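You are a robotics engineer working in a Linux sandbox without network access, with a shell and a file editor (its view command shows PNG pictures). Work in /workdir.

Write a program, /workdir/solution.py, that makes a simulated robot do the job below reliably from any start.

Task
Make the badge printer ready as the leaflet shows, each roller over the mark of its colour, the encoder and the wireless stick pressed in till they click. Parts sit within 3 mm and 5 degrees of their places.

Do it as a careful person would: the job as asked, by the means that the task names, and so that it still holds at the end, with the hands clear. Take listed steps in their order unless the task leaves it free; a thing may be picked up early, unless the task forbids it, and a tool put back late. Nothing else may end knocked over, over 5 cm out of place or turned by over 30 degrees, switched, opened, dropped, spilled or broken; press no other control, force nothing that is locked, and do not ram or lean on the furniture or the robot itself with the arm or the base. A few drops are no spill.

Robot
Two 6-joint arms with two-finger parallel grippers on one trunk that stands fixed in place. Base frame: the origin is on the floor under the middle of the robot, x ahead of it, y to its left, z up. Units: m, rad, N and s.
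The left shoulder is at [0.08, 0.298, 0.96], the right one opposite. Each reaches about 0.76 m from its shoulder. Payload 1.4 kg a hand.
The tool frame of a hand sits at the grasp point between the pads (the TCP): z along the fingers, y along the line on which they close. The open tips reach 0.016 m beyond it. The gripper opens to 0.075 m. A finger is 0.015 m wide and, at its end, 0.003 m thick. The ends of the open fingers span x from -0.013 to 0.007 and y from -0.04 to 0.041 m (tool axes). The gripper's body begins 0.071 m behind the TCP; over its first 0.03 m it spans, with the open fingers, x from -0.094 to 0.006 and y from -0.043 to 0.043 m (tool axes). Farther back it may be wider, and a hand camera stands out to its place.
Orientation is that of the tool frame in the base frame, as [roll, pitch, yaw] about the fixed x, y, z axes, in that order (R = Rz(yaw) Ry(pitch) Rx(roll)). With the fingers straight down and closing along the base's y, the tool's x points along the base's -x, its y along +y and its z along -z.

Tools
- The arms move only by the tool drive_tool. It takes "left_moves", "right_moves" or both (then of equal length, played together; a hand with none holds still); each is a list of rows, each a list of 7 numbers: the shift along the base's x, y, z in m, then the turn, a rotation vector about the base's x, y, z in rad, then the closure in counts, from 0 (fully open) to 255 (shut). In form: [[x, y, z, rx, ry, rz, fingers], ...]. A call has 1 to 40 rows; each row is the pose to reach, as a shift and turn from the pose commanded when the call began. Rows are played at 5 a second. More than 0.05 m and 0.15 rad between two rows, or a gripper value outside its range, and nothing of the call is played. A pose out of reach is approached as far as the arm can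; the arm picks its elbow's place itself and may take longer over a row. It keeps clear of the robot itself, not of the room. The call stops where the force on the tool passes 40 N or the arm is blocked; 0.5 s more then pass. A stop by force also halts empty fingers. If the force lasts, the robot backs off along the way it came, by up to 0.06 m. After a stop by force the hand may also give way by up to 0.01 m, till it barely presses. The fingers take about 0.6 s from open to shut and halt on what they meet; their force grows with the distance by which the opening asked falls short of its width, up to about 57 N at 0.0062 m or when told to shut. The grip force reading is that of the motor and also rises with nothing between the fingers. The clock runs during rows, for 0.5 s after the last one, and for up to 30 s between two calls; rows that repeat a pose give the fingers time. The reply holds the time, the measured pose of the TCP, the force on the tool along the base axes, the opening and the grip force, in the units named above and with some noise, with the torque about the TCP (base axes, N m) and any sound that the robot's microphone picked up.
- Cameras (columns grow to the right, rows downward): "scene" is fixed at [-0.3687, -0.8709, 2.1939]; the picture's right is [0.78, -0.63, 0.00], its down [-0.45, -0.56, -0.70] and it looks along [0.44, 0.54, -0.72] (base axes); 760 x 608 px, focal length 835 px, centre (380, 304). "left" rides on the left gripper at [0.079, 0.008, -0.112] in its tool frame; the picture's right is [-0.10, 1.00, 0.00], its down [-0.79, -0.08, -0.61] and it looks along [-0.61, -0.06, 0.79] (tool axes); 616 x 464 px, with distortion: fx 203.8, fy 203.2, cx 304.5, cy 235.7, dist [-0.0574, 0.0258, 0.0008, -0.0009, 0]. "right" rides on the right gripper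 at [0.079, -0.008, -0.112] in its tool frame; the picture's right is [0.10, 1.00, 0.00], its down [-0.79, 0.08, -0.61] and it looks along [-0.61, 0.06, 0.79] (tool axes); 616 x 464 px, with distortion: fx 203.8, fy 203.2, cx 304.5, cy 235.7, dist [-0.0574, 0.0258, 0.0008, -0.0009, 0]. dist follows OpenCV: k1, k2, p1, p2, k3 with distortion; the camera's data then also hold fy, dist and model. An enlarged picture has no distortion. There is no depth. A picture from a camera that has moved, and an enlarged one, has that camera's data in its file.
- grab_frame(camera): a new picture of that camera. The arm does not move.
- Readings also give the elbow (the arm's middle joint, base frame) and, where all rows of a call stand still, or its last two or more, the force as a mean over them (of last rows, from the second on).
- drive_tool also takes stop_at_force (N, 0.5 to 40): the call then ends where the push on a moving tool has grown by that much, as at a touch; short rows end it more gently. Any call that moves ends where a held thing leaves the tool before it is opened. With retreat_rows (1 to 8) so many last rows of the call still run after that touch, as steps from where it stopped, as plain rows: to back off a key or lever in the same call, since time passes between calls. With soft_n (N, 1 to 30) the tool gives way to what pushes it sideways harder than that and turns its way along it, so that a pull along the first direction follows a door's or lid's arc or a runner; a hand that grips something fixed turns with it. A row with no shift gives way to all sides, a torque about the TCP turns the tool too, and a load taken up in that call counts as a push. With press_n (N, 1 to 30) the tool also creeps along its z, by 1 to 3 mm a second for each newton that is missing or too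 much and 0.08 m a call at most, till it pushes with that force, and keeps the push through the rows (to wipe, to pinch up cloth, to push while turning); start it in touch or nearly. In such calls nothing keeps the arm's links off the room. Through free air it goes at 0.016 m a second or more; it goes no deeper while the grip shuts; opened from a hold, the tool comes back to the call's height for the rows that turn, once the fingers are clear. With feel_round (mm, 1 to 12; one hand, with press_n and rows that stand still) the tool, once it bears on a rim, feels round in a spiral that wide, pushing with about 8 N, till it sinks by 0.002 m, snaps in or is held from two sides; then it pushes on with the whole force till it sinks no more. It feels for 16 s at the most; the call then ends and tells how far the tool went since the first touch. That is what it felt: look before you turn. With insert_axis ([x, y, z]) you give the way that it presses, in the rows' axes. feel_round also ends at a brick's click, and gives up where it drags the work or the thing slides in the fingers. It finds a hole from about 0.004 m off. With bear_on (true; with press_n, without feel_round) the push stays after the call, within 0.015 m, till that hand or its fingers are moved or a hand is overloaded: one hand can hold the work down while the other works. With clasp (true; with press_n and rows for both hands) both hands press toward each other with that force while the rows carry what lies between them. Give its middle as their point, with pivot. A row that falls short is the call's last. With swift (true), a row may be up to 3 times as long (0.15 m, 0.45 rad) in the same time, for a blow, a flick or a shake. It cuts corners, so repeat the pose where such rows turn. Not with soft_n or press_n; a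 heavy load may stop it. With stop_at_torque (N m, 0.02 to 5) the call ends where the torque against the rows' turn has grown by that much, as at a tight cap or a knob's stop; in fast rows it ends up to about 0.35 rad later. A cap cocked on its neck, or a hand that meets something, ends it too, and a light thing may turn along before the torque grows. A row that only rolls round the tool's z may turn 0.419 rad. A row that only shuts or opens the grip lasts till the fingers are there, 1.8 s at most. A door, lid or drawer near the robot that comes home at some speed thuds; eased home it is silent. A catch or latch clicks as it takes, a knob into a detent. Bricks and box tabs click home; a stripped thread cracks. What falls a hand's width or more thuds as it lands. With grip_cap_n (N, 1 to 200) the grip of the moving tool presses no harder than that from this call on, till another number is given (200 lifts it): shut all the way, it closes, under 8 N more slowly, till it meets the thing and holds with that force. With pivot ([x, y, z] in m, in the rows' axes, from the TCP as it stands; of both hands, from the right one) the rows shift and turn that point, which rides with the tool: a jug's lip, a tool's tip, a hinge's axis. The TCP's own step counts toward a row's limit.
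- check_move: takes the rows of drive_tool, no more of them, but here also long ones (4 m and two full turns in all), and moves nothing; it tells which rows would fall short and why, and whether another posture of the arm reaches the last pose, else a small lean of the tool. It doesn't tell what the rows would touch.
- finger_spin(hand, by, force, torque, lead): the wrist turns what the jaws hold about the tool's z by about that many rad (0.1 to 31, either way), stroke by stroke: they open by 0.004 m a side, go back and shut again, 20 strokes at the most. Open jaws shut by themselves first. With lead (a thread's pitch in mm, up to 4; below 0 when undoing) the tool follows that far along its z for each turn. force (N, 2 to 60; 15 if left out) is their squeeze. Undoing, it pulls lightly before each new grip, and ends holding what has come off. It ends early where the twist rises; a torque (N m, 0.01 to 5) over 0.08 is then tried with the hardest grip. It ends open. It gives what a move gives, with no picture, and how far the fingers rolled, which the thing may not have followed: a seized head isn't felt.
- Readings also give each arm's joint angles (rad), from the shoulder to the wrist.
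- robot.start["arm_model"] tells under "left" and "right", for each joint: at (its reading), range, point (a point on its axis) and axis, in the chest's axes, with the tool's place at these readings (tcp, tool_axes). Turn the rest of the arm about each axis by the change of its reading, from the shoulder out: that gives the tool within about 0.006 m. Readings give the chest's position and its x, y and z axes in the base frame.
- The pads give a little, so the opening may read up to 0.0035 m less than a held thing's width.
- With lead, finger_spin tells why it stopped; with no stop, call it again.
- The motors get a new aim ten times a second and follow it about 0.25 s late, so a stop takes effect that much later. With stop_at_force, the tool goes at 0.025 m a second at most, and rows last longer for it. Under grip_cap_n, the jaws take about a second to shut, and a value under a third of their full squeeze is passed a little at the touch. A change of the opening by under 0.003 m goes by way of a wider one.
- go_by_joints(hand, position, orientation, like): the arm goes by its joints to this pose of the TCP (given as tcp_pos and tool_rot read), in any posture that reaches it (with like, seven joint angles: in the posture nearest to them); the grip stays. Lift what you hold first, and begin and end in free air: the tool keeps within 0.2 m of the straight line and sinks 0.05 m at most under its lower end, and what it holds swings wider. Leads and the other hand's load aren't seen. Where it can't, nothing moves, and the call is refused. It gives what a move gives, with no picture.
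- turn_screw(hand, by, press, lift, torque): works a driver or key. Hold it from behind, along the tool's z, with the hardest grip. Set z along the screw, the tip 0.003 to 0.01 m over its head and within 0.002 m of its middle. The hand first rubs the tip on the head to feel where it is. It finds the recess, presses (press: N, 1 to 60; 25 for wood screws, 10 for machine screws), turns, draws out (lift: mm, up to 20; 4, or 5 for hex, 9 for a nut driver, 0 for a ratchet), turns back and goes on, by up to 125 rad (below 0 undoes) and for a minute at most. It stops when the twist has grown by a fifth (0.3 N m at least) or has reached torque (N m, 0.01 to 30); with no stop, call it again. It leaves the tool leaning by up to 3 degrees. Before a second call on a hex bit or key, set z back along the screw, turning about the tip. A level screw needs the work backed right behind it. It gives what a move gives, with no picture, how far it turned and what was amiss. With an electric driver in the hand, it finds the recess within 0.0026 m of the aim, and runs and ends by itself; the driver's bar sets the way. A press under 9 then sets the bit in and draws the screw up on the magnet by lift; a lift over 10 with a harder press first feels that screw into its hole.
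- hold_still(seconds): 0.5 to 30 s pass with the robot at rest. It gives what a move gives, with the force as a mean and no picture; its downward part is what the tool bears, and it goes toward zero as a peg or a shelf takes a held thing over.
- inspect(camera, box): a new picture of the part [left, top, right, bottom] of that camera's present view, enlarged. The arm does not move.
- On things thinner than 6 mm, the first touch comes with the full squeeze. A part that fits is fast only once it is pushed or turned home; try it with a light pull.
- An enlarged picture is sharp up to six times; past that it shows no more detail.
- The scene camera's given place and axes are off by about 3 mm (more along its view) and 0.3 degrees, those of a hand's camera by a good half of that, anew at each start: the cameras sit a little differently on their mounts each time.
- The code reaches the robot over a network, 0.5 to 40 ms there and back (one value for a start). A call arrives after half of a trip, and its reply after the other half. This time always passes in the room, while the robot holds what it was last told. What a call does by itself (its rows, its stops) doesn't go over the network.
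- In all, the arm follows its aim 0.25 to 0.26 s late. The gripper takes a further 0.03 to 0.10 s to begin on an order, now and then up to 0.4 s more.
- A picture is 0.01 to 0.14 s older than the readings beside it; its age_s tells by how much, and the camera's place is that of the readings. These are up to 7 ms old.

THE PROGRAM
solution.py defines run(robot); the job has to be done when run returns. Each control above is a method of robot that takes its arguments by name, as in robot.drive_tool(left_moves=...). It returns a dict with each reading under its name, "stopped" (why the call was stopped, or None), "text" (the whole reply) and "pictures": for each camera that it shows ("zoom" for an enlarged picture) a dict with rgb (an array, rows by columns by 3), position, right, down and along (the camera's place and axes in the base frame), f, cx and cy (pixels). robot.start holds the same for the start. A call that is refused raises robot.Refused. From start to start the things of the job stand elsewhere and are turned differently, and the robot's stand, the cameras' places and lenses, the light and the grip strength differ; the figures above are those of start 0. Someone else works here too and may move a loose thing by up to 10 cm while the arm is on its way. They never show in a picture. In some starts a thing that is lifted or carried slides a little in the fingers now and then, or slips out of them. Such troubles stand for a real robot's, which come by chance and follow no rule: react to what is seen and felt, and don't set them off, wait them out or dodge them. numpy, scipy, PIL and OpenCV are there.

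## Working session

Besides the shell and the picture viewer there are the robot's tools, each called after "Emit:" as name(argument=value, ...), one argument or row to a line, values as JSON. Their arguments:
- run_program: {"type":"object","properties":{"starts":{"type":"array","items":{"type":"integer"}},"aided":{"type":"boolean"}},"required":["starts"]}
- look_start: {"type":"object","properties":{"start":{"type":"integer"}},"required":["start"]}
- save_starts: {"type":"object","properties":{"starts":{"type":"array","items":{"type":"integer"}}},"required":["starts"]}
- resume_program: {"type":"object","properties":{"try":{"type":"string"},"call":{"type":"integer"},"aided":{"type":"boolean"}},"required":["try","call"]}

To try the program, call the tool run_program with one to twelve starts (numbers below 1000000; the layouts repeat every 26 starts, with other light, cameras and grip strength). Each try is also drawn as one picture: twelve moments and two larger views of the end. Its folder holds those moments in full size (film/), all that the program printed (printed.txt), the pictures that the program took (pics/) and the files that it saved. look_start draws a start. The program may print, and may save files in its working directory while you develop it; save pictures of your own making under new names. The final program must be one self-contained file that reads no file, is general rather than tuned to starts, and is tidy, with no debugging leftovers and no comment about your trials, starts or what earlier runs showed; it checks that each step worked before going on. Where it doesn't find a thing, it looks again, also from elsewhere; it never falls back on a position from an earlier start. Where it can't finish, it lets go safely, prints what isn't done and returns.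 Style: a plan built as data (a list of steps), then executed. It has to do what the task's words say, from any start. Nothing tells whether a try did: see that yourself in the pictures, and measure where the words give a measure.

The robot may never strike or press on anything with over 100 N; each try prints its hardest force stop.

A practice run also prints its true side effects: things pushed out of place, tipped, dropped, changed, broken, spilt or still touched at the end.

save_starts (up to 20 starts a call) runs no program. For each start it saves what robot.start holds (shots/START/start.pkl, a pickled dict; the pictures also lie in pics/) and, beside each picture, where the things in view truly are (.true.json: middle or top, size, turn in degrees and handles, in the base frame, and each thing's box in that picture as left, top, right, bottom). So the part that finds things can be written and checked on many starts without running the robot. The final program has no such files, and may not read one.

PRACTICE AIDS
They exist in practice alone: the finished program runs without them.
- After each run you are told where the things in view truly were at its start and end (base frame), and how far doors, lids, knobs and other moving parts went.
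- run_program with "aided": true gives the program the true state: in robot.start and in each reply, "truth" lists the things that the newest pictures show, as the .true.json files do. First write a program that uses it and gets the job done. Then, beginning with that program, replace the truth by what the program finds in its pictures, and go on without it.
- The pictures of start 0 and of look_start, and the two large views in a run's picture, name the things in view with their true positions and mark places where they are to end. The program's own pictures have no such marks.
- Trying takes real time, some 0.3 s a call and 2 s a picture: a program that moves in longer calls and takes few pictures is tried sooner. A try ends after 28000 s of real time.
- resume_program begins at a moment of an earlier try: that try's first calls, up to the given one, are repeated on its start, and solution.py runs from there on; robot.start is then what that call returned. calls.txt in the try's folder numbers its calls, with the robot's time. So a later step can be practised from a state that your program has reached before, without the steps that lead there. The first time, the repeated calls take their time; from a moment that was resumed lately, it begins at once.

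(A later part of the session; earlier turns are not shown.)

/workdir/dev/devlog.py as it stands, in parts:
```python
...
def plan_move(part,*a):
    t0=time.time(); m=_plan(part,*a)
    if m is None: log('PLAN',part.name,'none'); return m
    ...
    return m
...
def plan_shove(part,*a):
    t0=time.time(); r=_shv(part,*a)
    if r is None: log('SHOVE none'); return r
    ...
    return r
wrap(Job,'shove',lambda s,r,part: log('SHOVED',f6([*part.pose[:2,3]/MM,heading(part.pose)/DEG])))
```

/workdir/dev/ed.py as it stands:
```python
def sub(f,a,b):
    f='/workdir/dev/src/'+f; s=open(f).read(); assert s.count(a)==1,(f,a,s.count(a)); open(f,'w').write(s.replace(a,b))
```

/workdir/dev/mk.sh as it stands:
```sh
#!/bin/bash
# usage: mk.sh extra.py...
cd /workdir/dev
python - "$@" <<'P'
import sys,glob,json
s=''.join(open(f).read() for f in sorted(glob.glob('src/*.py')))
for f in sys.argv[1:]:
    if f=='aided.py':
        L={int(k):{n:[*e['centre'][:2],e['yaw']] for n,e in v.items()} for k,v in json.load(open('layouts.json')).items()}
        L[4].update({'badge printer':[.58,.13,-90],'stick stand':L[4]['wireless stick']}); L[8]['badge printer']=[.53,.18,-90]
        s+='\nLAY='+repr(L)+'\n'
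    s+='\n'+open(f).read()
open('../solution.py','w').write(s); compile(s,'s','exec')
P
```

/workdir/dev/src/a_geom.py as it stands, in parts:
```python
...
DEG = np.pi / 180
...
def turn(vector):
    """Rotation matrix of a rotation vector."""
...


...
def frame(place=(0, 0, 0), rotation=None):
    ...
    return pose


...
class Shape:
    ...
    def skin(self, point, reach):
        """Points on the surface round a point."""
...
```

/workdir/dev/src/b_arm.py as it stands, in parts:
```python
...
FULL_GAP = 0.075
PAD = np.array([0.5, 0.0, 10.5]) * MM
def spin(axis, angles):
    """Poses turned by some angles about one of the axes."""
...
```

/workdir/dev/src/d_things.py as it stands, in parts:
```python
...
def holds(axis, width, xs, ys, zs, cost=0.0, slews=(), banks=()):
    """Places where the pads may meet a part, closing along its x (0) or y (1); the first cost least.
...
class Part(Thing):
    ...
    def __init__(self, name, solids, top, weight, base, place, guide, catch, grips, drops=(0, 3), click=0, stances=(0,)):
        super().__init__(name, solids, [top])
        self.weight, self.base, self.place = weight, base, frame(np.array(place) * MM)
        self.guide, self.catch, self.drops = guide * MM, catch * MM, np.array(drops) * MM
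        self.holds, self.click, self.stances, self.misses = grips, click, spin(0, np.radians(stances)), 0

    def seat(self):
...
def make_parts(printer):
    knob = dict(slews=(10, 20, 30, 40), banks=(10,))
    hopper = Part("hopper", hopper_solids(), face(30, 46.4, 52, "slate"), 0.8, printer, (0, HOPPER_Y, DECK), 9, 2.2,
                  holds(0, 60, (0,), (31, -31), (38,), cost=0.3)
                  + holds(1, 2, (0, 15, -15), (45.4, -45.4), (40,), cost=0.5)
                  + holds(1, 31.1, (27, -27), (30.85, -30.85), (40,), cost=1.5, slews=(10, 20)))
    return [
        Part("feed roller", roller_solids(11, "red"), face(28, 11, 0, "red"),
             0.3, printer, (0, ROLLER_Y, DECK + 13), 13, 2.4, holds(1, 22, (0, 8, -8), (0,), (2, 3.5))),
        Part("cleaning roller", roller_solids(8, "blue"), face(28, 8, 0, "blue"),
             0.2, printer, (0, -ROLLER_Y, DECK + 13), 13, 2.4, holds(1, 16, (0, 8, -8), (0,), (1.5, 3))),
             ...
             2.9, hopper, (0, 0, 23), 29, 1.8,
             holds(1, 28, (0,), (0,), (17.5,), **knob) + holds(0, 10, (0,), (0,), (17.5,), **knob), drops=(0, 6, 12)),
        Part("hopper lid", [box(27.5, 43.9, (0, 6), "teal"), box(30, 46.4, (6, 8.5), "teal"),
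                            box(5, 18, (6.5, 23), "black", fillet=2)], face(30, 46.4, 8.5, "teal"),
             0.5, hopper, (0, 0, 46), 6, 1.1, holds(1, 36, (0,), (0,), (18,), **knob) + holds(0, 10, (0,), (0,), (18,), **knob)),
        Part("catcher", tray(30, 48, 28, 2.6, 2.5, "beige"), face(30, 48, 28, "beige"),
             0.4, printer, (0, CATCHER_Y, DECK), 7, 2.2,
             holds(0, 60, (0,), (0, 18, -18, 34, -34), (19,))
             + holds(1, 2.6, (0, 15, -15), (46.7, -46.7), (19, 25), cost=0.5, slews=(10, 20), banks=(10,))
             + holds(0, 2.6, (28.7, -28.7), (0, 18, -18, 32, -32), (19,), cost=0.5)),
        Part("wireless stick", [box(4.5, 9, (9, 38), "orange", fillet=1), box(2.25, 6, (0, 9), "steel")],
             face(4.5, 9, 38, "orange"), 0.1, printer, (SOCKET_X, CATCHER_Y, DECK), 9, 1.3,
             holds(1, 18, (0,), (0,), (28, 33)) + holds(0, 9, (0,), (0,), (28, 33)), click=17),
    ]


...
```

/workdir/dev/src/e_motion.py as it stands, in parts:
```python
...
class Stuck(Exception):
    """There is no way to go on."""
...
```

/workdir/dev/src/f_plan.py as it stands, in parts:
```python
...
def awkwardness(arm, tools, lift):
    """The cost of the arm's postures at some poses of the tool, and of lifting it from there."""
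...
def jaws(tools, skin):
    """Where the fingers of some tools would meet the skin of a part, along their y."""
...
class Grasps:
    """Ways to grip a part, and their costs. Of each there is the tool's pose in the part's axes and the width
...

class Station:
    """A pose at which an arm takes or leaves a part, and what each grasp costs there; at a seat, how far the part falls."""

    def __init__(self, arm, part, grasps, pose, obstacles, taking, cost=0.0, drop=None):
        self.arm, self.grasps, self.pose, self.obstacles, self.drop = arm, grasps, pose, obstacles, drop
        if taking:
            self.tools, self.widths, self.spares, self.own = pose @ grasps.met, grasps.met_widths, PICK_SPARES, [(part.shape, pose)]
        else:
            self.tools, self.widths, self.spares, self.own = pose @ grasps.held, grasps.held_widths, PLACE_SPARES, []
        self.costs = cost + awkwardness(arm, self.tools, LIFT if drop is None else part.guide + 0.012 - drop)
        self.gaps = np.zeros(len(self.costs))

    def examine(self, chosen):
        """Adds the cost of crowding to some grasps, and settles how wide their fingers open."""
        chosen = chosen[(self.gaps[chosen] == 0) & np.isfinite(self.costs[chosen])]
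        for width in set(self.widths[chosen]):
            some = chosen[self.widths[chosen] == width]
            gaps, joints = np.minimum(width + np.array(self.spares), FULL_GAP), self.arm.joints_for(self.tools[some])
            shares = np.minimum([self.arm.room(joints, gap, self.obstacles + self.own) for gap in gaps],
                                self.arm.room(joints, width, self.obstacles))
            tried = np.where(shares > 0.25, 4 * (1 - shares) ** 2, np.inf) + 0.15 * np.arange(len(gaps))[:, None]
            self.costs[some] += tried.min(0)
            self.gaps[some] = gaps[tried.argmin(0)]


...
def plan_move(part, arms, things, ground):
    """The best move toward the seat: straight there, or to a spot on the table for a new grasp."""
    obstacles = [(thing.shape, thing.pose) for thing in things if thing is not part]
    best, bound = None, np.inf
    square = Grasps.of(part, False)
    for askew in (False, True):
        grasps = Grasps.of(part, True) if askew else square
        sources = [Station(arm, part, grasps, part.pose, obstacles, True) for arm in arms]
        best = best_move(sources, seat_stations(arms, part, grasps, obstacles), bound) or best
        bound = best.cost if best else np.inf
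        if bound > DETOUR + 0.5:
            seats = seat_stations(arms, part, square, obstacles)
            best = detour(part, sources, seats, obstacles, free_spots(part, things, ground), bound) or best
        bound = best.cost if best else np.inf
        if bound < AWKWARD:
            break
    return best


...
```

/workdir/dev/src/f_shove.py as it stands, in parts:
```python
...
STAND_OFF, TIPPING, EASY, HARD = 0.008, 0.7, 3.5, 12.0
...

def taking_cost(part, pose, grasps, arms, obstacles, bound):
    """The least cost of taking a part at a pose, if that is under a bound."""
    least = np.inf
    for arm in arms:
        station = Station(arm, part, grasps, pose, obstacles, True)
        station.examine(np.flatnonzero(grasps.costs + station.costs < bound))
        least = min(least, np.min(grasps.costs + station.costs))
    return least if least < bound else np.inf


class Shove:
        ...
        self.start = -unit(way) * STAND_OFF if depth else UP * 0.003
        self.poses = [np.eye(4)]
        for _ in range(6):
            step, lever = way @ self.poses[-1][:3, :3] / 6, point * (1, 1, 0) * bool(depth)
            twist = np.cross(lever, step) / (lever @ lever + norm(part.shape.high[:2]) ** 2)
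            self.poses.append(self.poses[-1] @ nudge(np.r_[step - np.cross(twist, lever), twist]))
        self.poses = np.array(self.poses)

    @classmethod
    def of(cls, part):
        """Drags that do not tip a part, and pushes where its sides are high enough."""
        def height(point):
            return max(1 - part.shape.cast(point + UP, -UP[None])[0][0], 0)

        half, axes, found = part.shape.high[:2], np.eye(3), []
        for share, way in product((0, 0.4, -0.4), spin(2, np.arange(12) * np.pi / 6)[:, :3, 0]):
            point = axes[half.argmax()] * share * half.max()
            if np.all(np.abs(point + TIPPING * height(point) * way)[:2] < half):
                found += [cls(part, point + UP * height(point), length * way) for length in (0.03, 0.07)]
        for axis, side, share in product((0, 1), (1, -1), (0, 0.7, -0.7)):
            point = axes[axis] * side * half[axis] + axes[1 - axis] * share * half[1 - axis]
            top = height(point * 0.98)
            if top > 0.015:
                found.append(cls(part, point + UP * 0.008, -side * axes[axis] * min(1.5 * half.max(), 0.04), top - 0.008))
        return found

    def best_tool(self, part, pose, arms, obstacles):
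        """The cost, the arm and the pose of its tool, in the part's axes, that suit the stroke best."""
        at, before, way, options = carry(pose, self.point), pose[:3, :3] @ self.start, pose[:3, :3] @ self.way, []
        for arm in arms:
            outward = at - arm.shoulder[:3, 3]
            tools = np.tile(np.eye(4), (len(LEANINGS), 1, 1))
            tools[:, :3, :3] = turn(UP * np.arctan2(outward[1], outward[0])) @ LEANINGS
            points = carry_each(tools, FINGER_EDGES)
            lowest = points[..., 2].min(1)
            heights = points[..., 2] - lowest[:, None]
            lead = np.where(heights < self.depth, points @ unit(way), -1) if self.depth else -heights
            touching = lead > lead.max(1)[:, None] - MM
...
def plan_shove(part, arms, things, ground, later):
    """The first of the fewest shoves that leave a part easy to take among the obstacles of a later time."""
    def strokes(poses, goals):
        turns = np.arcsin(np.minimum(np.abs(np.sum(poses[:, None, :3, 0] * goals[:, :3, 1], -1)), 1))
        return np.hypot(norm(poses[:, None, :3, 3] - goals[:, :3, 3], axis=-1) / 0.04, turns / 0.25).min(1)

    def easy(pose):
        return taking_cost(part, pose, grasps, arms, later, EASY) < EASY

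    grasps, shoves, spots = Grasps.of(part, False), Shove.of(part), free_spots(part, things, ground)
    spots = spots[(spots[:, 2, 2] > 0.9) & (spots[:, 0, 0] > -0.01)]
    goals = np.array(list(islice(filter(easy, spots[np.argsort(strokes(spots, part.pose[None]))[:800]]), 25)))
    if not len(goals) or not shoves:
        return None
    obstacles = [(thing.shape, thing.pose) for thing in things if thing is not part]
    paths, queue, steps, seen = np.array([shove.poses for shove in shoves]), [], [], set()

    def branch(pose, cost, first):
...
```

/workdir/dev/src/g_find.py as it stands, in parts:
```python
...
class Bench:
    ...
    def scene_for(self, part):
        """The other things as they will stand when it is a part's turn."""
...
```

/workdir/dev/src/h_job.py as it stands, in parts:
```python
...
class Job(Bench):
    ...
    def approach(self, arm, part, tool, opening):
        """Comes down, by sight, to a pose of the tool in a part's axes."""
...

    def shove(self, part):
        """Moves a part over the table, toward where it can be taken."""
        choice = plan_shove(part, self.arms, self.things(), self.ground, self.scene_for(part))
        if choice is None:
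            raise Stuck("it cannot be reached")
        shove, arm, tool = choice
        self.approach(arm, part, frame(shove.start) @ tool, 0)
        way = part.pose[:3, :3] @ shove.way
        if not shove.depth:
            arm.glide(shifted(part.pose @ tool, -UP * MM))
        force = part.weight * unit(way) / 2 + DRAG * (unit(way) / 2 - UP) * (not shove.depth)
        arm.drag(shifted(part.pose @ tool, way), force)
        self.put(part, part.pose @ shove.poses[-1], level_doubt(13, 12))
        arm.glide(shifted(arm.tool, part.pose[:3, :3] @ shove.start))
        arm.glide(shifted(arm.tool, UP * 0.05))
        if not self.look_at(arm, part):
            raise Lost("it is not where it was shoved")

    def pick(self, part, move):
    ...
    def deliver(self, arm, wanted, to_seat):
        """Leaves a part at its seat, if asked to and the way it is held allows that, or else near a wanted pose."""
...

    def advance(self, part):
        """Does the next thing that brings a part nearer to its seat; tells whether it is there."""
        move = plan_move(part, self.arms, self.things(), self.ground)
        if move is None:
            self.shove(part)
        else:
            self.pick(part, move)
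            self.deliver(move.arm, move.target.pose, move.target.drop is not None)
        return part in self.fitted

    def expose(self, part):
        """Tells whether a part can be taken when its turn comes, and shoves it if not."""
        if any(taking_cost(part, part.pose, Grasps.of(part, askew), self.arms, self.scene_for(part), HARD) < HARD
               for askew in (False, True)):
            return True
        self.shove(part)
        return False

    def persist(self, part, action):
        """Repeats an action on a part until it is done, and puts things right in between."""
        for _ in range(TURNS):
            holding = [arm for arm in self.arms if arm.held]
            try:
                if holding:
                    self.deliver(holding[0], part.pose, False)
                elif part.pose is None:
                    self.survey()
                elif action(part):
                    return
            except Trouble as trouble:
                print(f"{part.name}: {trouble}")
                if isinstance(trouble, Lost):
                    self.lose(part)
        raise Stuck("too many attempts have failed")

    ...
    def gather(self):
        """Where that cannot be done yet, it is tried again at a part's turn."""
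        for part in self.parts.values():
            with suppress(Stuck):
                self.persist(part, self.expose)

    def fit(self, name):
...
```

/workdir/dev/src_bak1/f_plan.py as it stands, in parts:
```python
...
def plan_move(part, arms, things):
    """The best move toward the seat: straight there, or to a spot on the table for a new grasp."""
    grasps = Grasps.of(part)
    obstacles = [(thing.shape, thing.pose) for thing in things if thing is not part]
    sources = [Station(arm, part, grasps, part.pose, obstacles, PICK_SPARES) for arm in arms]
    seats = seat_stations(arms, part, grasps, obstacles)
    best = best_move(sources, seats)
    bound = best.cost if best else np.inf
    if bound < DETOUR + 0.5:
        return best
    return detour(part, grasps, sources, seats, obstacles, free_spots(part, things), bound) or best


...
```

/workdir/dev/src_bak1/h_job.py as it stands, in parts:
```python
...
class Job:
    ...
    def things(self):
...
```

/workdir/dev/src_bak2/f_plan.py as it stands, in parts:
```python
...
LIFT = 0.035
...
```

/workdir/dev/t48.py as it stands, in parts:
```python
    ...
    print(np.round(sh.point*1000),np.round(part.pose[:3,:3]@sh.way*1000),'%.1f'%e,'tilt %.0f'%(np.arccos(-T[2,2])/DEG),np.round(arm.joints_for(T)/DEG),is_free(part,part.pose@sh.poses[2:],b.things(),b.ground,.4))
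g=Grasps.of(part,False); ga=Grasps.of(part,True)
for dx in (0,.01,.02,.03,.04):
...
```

```bash
cd /workdir/dev; python - <<'E'
from ed import sub
s=open('src/f_plan.py').read()
a=s.index('    @classmethod\n    def of(cls, part, askew):'); b=s.index('class Station:')
s=s[:a]+'''    @classmethod
    def of(cls, part, arms=()):
        """The grasps that meet a part's faces squarely, and slewed or banked ones that suit some arms where it is."""
        tilts = spin(1, np.arange(-90, 91, 5) * DEG) @ np.diag([-1.0, 1, -1, 1]) @ frame(-PAD)
        rows = []
        for point, axis, width, cost, skews in part.holds:
            squares = frame(point) @ spin(2, np.array([0, np.pi]) + (1 - axis) * np.pi / 2)[:, None]
            held = (squares @ tilts).reshape(-1, 4, 4)
            rows += [(tool, width, tool, width, cost) for tool in held]
            if arms and skews:
                slews, banks = np.transpose(skews)[..., None, None]
                met = (squares @ spin(2, slews * DEG) @ spin(0, banks * DEG) @ tilts).reshape(-1, 4, 4)
                costs = np.repeat(cost + 0.8 + np.abs(slews) / 20 + np.abs(banks) / 8, len(held))
                totals = costs + np.min([awkwardness(arm, part.pose @ met, LIFT) for arm in arms], 0)
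                chosen = np.argsort(totals)[:min(np.isfinite(totals).sum(), 600)]
                rows += [(met[k] @ frame((0, (a - b) / 2, 0)), max(round(a + b, 3), width) + 0.001, held[k % len(held)], width, costs[k])
                         for k, a, b in zip(chosen, *jaws(met[chosen], part.shape.skin(point, 0.05)))
                         if 0.8 * width < a + b < FULL_GAP - 0.007]
        return cls(rows)


'''+s[b:]
open('src/f_plan.py','w').write(s)
sub('f_plan.py','''    square = Grasps.of(part, False)
    for askew in (False, True):
        grasps = Grasps.of(part, True) if askew else square
''','''    square = Grasps.of(part)
    for askew in (False, True):
        grasps = Grasps.of(part, arms) if askew else square
''')
sub('f_shove.py','Grasps.of(part, False)','Grasps.of(part)')
sub('h_job.py','''        if any(taking_cost(part, part.pose, Grasps.of(part, askew), self.arms, self.scene_for(part), HARD) < HARD
               for askew in (False, True)):
            return True
''','''        if any(can_take(part, part.pose, Grasps.of(part, arms), self.arms, self.scene_for(part), HARD) for arms in ((), self.arms)):
            return True
''')
sub('f_shove.py','''def taking_cost(part, pose, grasps, arms, obstacles, bound):
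    """The least cost of taking a part at a pose, if that is under a bound."""
    least = np.inf
    for arm in arms:
        station = Station(arm, part, grasps, pose, obstacles, True)
        station.examine(np.flatnonzero(grasps.costs + station.costs < bound))
        least = min(least, np.min(grasps.costs + station.costs))
    return least if least < bound else np.inf
''','''def can_take(part, pose, grasps, arms, obstacles, bound):
    """Whether a part can be taken at a pose for less than some cost."""
    for arm in arms:
        station = Station(arm, part, grasps, pose, obstacles, True)
        costs = grasps.costs + station.costs
        order = np.argsort(costs)[:np.sum(costs < bound)]
        for chosen in np.split(order, (20, 200)):
            station.examine(chosen)
            if np.any(grasps.costs[chosen] + station.costs[chosen] < bound):
                return True
    return False
''')
sub('f_shove.py','return taking_cost(part, pose, grasps, arms, later, EASY) < EASY','return can_take(part, pose, grasps, arms, later, EASY)')
sub('d_things.py','''             + holds(1, 2.6, (0, 15, -15), (46.7, -46.7), (19, 25), cost=0.5, slews=(10, 20), banks=(10,))
             + holds(0, 2.6, (28.7, -28.7), (0, 18, -18, 32, -32), (19,), cost=0.5)),''','''             + holds(1, 2.6, (0, 15, -15), (46.7, -46.7), (19, 25), **wall)
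             + holds(0, 2.6, (28.7, -28.7), (0, 18, -18, 32, -32), (19, 25), **wall)),''')
sub('d_things.py','''    knob = dict(slews=(10, 20, 30, 40), banks=(10,))
''','''    knob, wall = dict(slews=(10, 20, 30, 40), banks=(10,)), dict(cost=0.5, slews=(10, 20, 30), banks=(10, 20, 30))
''')
E
cat >> sim.py <<'E'
def taking_cost(part,pose,grasps,arms,obstacles,bound):
    least=np.inf
    for arm in arms:
        station=Station(arm,part,grasps,pose,obstacles,True); station.examine(np.flatnonzero(grasps.costs+station.costs<bound)); least=min(least,np.min(grasps.costs+station.costs))
    return least
E
sed -i 's/Grasps.of(part,False)/Grasps.of(part)/g; s/Grasps.of(part,True)/Grasps.of(part,b.arms)/g' t47.py t48.py
(python sim.py 15 19 16 3 > o1.txt 2>&1 &  python sim.py 12 5 9 2 > o2.txt 2>&1; wait); cat o1.txt o2.txt
```

```text
15 P(0.63,0.08) 16s cass:L4.2 w29 t50d/b55>t50d/b48 d3 | hood:L13.2 w25 t75d/b24>t75d/b60 skew-39/0 + L1.6 w56 t50d/b55>t50d/b57 | stac:R7.8 w54 t40d/b87>t50u/b52 STAND + R4.2 w54 t0d/b56>t90d/b41 d42 | catc:R12.0 w9 t60d/b32>t55d/b87 skew0/-30 + L1.0 w3 t30d/b50>t30d/b45
19 P(0.48,0.28) 30s hood:L6.2 w56 t70d/b35>t70d/b96 + L0.0 w56 t10d/b58>t10d/b65 | catc:R9.8 w8 t56d/b27>t55d/b98 skew0/10 + L0.0 w60 t0d/b60>t0d/b62
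16 P(0.63,0.13) 18s cass:L3.6 w29 t45d/b80>t45d/b50 d3 | hood:L6.2 w14 t55d/b45>t55d/b90 + L1.3 w56 t45d/b58>t45d/b57 | hopp:R5.9 w60 t35d/b51>t35d/b62 + R2.2 w2 t45d/b57>t45d/b43 | stac:R10.8 w61 t55d/b42>t35u/b65 STAND skew-17/0 + R4.4 w54 t5u/b51>t85d/b32 d42 | catc:R3.7 w60 t15d/b52>t15d/b61 + L1.0 w3 t30d/b51>t30d/b46
3 P(0.58,0.03) 36s hopp:R4.9 w31 t60d/b31>t60d/b103 | stac:R7.1 w54 t0d/b84>t0d/b94 + R4.6 w54 t40u/b78>t40u/b25 d42 | catc:R3.7 w60 t25d/b55>t25d/b99 + L0.8 w3 t25d/b52>t25d/b55
12 P(0.58,0.03) 19s stac:R6.9 w54 t30d/b120>t60u/b86 STAND + R2.8 w54 t15u/b99>t75d/b42 d36 | weig:R4.3 w31 t55d/b45>t55d/b86 d6 skew-19/0 | catc:R3.8 w60 t25d/b47>t25d/b91 + L0.8 w3 t25d/b52>t25d/b55
5 P(0.58,0.13) 19s stac:R6.0 w54 t40d/b100>t50u/b59 STAND + R2.5 w54 t20u/b67>t70d/b43 d36 | catc:R5.6 w60 t50d/b39>t50d/b89 + L0.7 w3 t20d/b51>t20d/b49
9 P(0.58,0.03) 28s enco:L3.7 w18 t35d/b131>t35d/b42 d3 | stac:R6.4 w54 t40d/b107>t50u/b81 STAND + R2.8 w54 t15u/b78>t75d/b42 d36 | catc:R5.8 w60 t55d/b44>t55d/b94 + L0.8 w3 t25d/b55>t25d/b55
2 P(0.58,0.03) 30s stac:R4.6 w54 t40u/b67>t40u/b25 d42 | catc:R4.5 w3 t30d/b45>t30d/b68 + L0.8 w3 t25d/b57>t25d/b55
```

```bash
cd /workdir/dev; ./mk.sh devlog.py; timeout 500 python fake.py 11 2>&1 | head -5; grep -E "PLAN|SHOVE|DONE" /tmp/log.txt | cut -c1-170 | head -12
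```

```text
t1011 card stack: it does not go in
t1620 card stack: it does not go in
t2230 card stack: it does not go in
t2839 card stack: it does not go in
t3451 card stack: it does not go in
SHOVE encoder left top from [686.0 330.0 51.0] to [690.7 359.6 51.0] at [0.0 0.0 20.0] tilt35 [ 2. 70. 33. 43.  8. 42.] c20 4s
SHOVED [690.7 359.6 51.0]
SHOVE encoder left top from [690.7 359.6 51.0] to [701.6 428.8 51.0] at [0.0 0.0 20.0] tilt35 [  5.  67.  41.  41. -17. -86.] c35 2s
SHOVED [701.6 428.8 51.0]
PLAN feed roller left cost0.4 w22 gap 39 tilt20d q[18 34 98 30  8 24] -> tilt20d q[-5 53 48 59 -2 -5] to [580.0 256.0 815.0]  c46 0.0s
DONE feed roller True [0.0 0.0 0.0 0.0 0.0 0.0] t101
PLAN cleaning roller left cost0.6 w16 gap 34 tilt25d q[26 36 96 27 13 30] -> tilt25d q[-11  49  56  50  -5 -10] to [580.0 204.0 818.0]  c67 0.0s
DONE cleaning roller True [0.0 -0.0 0.0 0.0 0.0 0.0] t133
PLAN encoder left cost11.7 w37 gap 44 skew30/-10 tilt51d q[18 74 34 27 26 11] -> tilt50d q[ 25  41 103 -11  19  17] to [527.4 466.7 740.0]  c87 0.8s
PLAN encoder left cost1.5 w18 gap 36 tilt20d q[ 18  58  51  64 -19 -71] -> tilt20d q[-8 54 46 61 -3 -7] to [580.0 230.0 805.0]  c104 0.0s
DONE encoder True [0.0 0.0 0.0 0.0 0.0 0.0] t200
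PLAN ribbon cassette left cost1.8 w29 gap 47 tilt20d q[ -6  24 115  32 -18 -64] -> tilt20d q[-2 48 51 61 -1 -2] to [580.0 230.0 832.0]  c123 0.1s
```

```bash
cd /workdir/dev; python - <<'E'
from ed import sub
s=open('src/h_job.py').read()
a=s.index('    def advance(self, part):'); b=s.index('    def persist(')
s=s[:a]+'''    def expose(self, part):
        """Shoves a part that could not be taken when its turn comes, until that is easy; tells whether that is over."""
        later, bound = self.scene_for(part), EASY + 1 if part.shoved else HARD
        if any(can_take(part, part.pose, Grasps.of(part, arms), self.arms, later, bound) for arms in ((), self.arms)):
            return True
        choice = plan_shove(part, self.arms, self.things(), self.ground, later)
        if choice:
            self.shove(part, *choice)
        return not choice

    def advance(self, part):
        """Does the next thing that brings a part nearer to its seat; tells whether it is there."""
        if self.expose(part):
            move = plan_move(part, self.arms, self.things(), self.ground)
            if move is None:
                raise Stuck("no grasp reaches it")
            self.pick(part, move)
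            self.deliver(move.arm, move.target.pose, move.target.drop is not None)
        return part in self.fitted

'''+s[b:]
open('src/h_job.py','w').write(s)
sub('h_job.py','''    def shove(self, part):
        """Moves a part over the table, toward where it can be taken."""
        choice = plan_shove(part, self.arms, self.things(), self.ground, self.scene_for(part))
        if choice is None:
            raise Stuck("it cannot be reached")
        shove, arm, tool = choice
        self.approach(arm, part, frame(shove.start) @ tool, 0)
        way = part.pose[:3, :3] @ shove.way
''','''    def shove(self, part, shove, arm, tool):
        self.approach(arm, part, frame(shove.start) @ tool, 0)
        way, part.shoved = part.pose[:3, :3] @ shove.way, True
''')
sub('h_job.py','''        """Where that cannot be done yet, it is tried again at a part's turn."""
        for part in self.parts.values():
            with suppress(Stuck):
                self.persist(part, self.expose)
''','''        for part in self.parts.values():
            self.persist(part, self.expose)
''')
sub('d_things.py','''        self.holds, self.click, self.stances, self.misses = grips, click, spin(0, np.radians(stances)), 0
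''','''        self.holds, self.click, self.stances = grips, click, spin(0, np.radians(stances))
        self.misses, self.shoved = 0, False
''')
E
sed -i "s/wrap(Job,'shove',lambda s,r,part: /wrap(Job,'shove',lambda s,r,part,*a: /" devlog.py
./mk.sh devlog.py; timeout 100 python fake.py 11 2>&1 | head -2; grep -E "PLAN|SHOVE|DONE" /tmp/log.txt | cut -c1-170 | head -22
```

```text
t1030 card stack: it does not go in
t1640 card stack: it does not go in
SHOVE encoder left top from [686.0 330.0 51.0] to [690.7 359.6 51.0] at [0.0 0.0 20.0] tilt35 [ 2. 70. 33. 43.  8. 42.] c20 4s
SHOVED [690.7 359.6 51.0]
SHOVE encoder left top from [690.7 359.6 51.0] to [701.6 428.8 51.0] at [0.0 0.0 20.0] tilt35 [  5.  67.  41.  41. -17. -86.] c35 3s
SHOVED [701.6 428.8 51.0]
SHOVE encoder left top from [701.6 428.8 51.0] to [706.3 458.4 51.0] at [0.0 0.0 20.0] tilt50 [ 20.  69.  52.  12.  18. -74.] c46 1s
SHOVED [706.3 458.4 51.0]
PLAN feed roller left cost0.4 w22 gap 39 tilt20d q[18 34 98 30  8 24] -> tilt20d q[-5 53 48 59 -2 -5] to [580.0 256.0 815.0]  c56 0.0s
DONE feed roller True [0.0 0.0 0.0 0.0 0.0 0.0] t121
PLAN cleaning roller left cost0.6 w16 gap 34 tilt25d q[26 36 96 27 13 30] -> tilt25d q[-11  49  56  50  -5 -10] to [580.0 204.0 818.0]  c77 0.1s
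DONE cleaning roller True [0.0 0.0 0.0 0.0 0.0 0.0] t152
PLAN encoder left cost8.9 w35 gap 53 skew20/0 tilt55d q[20 75 34 23 31 25] -> tilt55d q[ 26  42 107 -21  21  15] to [527.4 466.7 740.0]  c97 0.9s
PLAN encoder left cost1.5 w18 gap 36 tilt20d q[ 18  58  51  64 -19 -71] -> tilt20d q[-8 54 46 61 -3 -7] to [580.0 230.0 805.0]  c114 0.0s
DONE encoder True [0.0 0.0 0.0 0.0 0.0 0.0] t220
PLAN ribbon cassette left cost1.8 w29 gap 47 tilt20d q[ -6  24 115  32 -18 -64] -> tilt20d q[-2 48 51 61 -1 -2] to [580.0 230.0 832.0]  c133 0.1s
DONE ribbon cassette True [0.0 0.0 0.0 0.0 0.0 0.0] t265
PLAN hood left cost0.4 w56 gap 74 tilt30d q[47 44 67 63 29 77] -> tilt30d q[-8 40 61 49 -4 -7] to [580.0 230.0 802.0]  c163 0.0s
DONE hood True [0.0 0.0 0.0 0.0 0.0 0.0] t341
PLAN hopper left cost3.4 w31 gap 49 tilt50d q[-55  64  49  20  18  16] -> tilt50d q[-31  37  83  14 -23 -21] to [580.0 99.0 802.0]  c208 1.8s
DONE hopper True [0.0 0.0 0.0 0.0 0.0 0.0] t394
PLAN card stack right cost6.4 w54 gap 72 tilt40d q[31 63 50 32 21 27] -> tilt50u q[ 47  65  58  60  50 -86] to [502.4 -83.3 783.0] STAND c240 7.3s
PLAN card stack right cost2.8 w54 gap 72 tilt5u q[  35   54   55   70    5 -100] -> tilt85d q[ 24  70  46 -14 -66 -11] to [580.0 99.0 847.0]  c263 0.6s
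PLAN card stack right cost2.8 w54 gap 72 tilt5u q[ 45  57  49  73   5 -90] -> tilt85d q[ 24  70  46 -14 -66 -11] to [580.0 99.0 847.0]  c700 0.9s
```

Emit:
run_program(
  starts=[59,60,63,67],
)

```text
start 59: the program ran to its end; ended at 251 s after 103 calls; force stops 0; side effects: none; picture: runs/024_start59/film.png
truly, at the start (base frame, m): feed roller middle [0.431, 0.06, 0.757], turned -116.0 degrees; cleaning roller middle [0.452, 0.103, 0.757], turned -116.0 degrees; ribbon cassette middle [0.486, 0.288, 0.754], turned -27.0 degrees; printer hood middle [0.664, 0.257, 0.78], turned -90.0 degrees; card hopper middle [0.388, -0.383, 0.766], turned -63.0 degrees; blank card stack middle [0.716, -0.174, 0.75], turned -98.0 degrees; card weight middle [0.52, -0.39, 0.75], turned -15.0 degrees; hopper lid middle [0.424, -0.235, 0.751], turned 84.0 degrees; card catcher middle [0.653, -0.386, 0.754], turned 151.0 degrees; card encoder middle [0.569, -0.293, 0.75], turned 157.0 degrees; wireless stick middle [0.468, -0.107, 0.769], turned -89.0 degrees; stick stand middle [0.468, -0.107, 0.749], turned -89.0 degrees; badge printer middle [0.58, -0.07, 0.79], turned -90.0 degrees; roller rest middle [0.441, 0.081, 0.752], turned -116.0 degrees
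truly, at the end (base frame, m): feed roller middle [0.5, -0.103, 0.751], turned -1.0 degrees; cleaning roller middle [0.452, 0.104, 0.757], turned -116.0 degrees; ribbon cassette middle [0.486, 0.288, 0.754], turned -27.0 degrees; printer hood middle [0.664, 0.257, 0.78], turned -90.0 degrees; card hopper middle [0.388, -0.383, 0.766], turned -63.0 degrees; blank card stack middle [0.699, -0.278, 0.75], turned -117.0 degrees; card weight middle [0.52, -0.39, 0.75], turned -15.0 degrees; hopper lid middle [0.424, -0.235, 0.751], turned 84.0 degrees; card catcher middle [0.653, -0.386, 0.754], turned 151.0 degrees; card encoder middle [0.569, -0.293, 0.75], turned 157.0 degrees; wireless stick middle [0.468, -0.106, 0.769], turned -90.0 degrees
t193 feed roller: it slipped out of the fingers
t233 Stopped: no grasp reaches it. Not done: lay the red feed roller over the red mark; lay the blue cleaning rolle

start 60: the program ran to its end; ended at 751 s after 288 calls; force stops 0; side effects: none; picture: runs/024_start60/film.png
truly, at the start (base frame, m): feed roller middle [0.34, 0.247, 0.757], turned -119.0 degrees; cleaning roller middle [0.363, 0.289, 0.757], turned -119.0 degrees; ribbon cassette middle [0.361, 0.505, 0.754], turned -145.0 degrees; printer hood middle [0.584, 0.48, 0.78], turned -72.0 degrees; card hopper middle [0.525, -0.152, 0.766], turned -26.0 degrees; blank card stack middle [0.793, -0.162, 0.75], turned -61.0 degrees; card weight middle [0.401, -0.257, 0.75], turned 28.0 degrees; hopper lid middle [0.32, -0.008, 0.751], turned 163.0 degrees; card catcher middle [0.62, -0.267, 0.754], turned -1.0 degrees; card encoder middle [0.483, 0.471, 0.75], turned -65.0 degrees; wireless stick middle [0.39, 0.131, 0.769], turned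 -85.0 degrees; roller rest middle [0.351, 0.268, 0.752], turned -119.0 degrees; stick stand middle [0.39, 0.131, 0.749], turned -85.0 degrees
truly, at the end (base frame, m): feed roller middle [0.34, 0.247, 0.757], turned -119.0 degrees; cleaning roller middle [0.363, 0.289, 0.757], turned -119.0 degrees; ribbon cassette middle [0.361, 0.505, 0.754], turned -145.0 degrees; printer hood middle [0.584, 0.48, 0.78], turned -72.0 degrees; card hopper middle [0.517, -0.154, 0.766], turned -26.0 degrees; blank card stack middle [0.749, -0.198, 0.75], turned -64.0 degrees; card weight middle [0.401, -0.257, 0.75], turned 28.0 degrees; hopper lid middle [0.32, -0.008, 0.751], turned 163.0 degrees; card catcher middle [0.536, -0.304, 0.754], turned 2.0 degrees; card encoder middle [0.483, 0.471, 0.75], turned -65.0 degrees; wireless stick middle [0.39, 0.131, 0.769], turned -85.0 degrees; roller rest middle [0.351, 0.268, 0.752], turned -119.0 degrees; stick stand middle [0.39, 0.131, 0.749], turned -85.0 degrees
t174 card stack: it is not where it was shoved
t281 card stack: it is not where it was shoved
t389 card stack: it is not where it was shoved
t522 card stack: it is not where it was shoved
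t568 card stack: it has been moved
t594 card stack: it is not where it was shoved
t643 card stack: it has been moved
t705 card stack: it is not where it was shoved
t737 Stopped: too many attempts have failed. Not done: bring within reach what the finished printer would shut off;

start 63: the program ran to its end; ended at 680 s after 283 calls; force stops 0; side effects: none; picture: runs/024_start63/film.png
truly, at the start (base frame, m): feed roller middle [0.439, 0.416, 0.757], turned -97.0 degrees; cleaning roller middle [0.445, 0.464, 0.757], turned -97.0 degrees; ribbon cassette middle [0.42, 0.267, 0.754], turned -31.0 degrees; printer hood middle [0.406, 0.604, 0.78], turned -121.0 degrees; card hopper middle [0.431, -0.27, 0.766], turned -169.0 degrees; blank card stack middle [0.594, -0.031, 0.75], turned -3.0 degrees; card weight middle [0.597, -0.149, 0.75], turned 60.0 degrees; hopper lid middle [0.382, 0.046, 0.751], turned 42.0 degrees; card catcher middle [0.419, -0.144, 0.754], turned 55.0 degrees; card encoder middle [0.686, 0.33, 0.75], turned -39.0 degrees; wireless stick middle [0.408, 0.171, 0.769], turned -85.0 degrees; stick stand middle [0.408, 0.171, 0.749], turned -85.0 degrees; badge printer middle [0.58, 0.23, 0.79], turned -90.0 degrees; roller rest middle [0.442, 0.44, 0.752], turned -97.0 degrees
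truly, at the end (base frame, m): feed roller middle [0.581, 0.256, 0.815], turned -90.0 degrees; cleaning roller middle [0.581, 0.203, 0.815], turned -90.0 degrees; ribbon cassette middle [0.42, 0.267, 0.754], turned -31.0 degrees; printer hood middle [0.406, 0.604, 0.78], turned -121.0 degrees; card hopper middle [0.431, -0.27, 0.766], turned -169.0 degrees; blank card stack middle [0.594, -0.031, 0.75], turned -3.0 degrees; card weight middle [0.597, -0.149, 0.75], turned 60.0 degrees; hopper lid middle [0.382, 0.046, 0.751], turned 42.0 degrees; card catcher middle [0.419, -0.144, 0.754], turned 55.0 degrees; card encoder middle [0.699, 0.423, 0.75], turned -38.0 degrees; wireless stick middle [0.408, 0.171, 0.769], turned -85.0 degrees; roller rest middle [0.442, 0.439, 0.752], turned -97.0 degrees; stick stand middle [0.408, 0.171, 0.749], turned -85.0 degrees
t220 encoder: it is not where it was shoved
t378 encoder: it is not where it was shoved
t451 encoder: it is not where it was
t499 encoder: it is not where it was
t546 encoder: it is not where it was
t592 encoder: it is not where it was
t640 encoder: it is not where it was
t670 Stopped: too many attempts have failed. Not done: press the encoder in till it clicks; put the ribbon cassette

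start 67: the program ran to its end; ended at 927 s after 485 calls; force stops 0; side effects: none; picture: runs/024_start67/film.png
truly, at the start (base frame, m): feed roller middle [0.485, 0.172, 0.757], turned -55.0 degrees; cleaning roller middle [0.457, 0.211, 0.757], turned -55.0 degrees; ribbon cassette middle [0.577, 0.404, 0.754], turned -160.0 degrees; printer hood middle [0.816, 0.411, 0.78], turned -123.0 degrees; card hopper middle [0.435, -0.266, 0.766], turned 54.0 degrees; blank card stack middle [0.567, -0.206, 0.75], turned -156.0 degrees; card weight middle [0.568, -0.329, 0.75], turned -68.0 degrees; hopper lid middle [0.459, -0.048, 0.751], turned 10.0 degrees; card catcher middle [0.809, -0.269, 0.754], turned -60.0 degrees; card encoder middle [0.438, 0.324, 0.75], turned 73.0 degrees; wireless stick middle [0.488, 0.052, 0.769], turned -86.0 degrees; stick stand middle [0.488, 0.052, 0.749], turned -86.0 degrees; roller rest middle [0.471, 0.191, 0.752], turned -55.0 degrees; badge printer middle [0.63, 0.08, 0.79], turned -90.0 degrees
truly, at the end (base frame, m): feed roller middle [0.63, 0.105, 0.815], turned -90.0 degrees; cleaning roller middle [0.63, 0.054, 0.815], turned -90.0 degrees; ribbon cassette middle [0.63, 0.079, 0.843], turned -90.0 degrees; printer hood middle [0.631, 0.079, 0.842], turned 90.0 degrees; card hopper middle [0.631, -0.051, 0.828], turned 90.0 degrees; blank card stack middle [0.63, -0.05, 0.816], turned -90.0 degrees; card weight middle [0.632, -0.049, 0.836], turned -90.0 degrees; hopper lid middle [0.631, -0.051, 0.859], turned -90.0 degrees; card catcher middle [0.631, 0.209, 0.816], turned -90.0 degrees; card encoder middle [0.63, 0.08, 0.812], turned 92.0 degrees; wireless stick middle [0.581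, 0.21, 0.821], turned -90.0 degrees; roller rest middle [0.471, 0.191, 0.752], turned -55.0 degrees
t796 catcher: it is not where it was
t920 The printer is ready.
```

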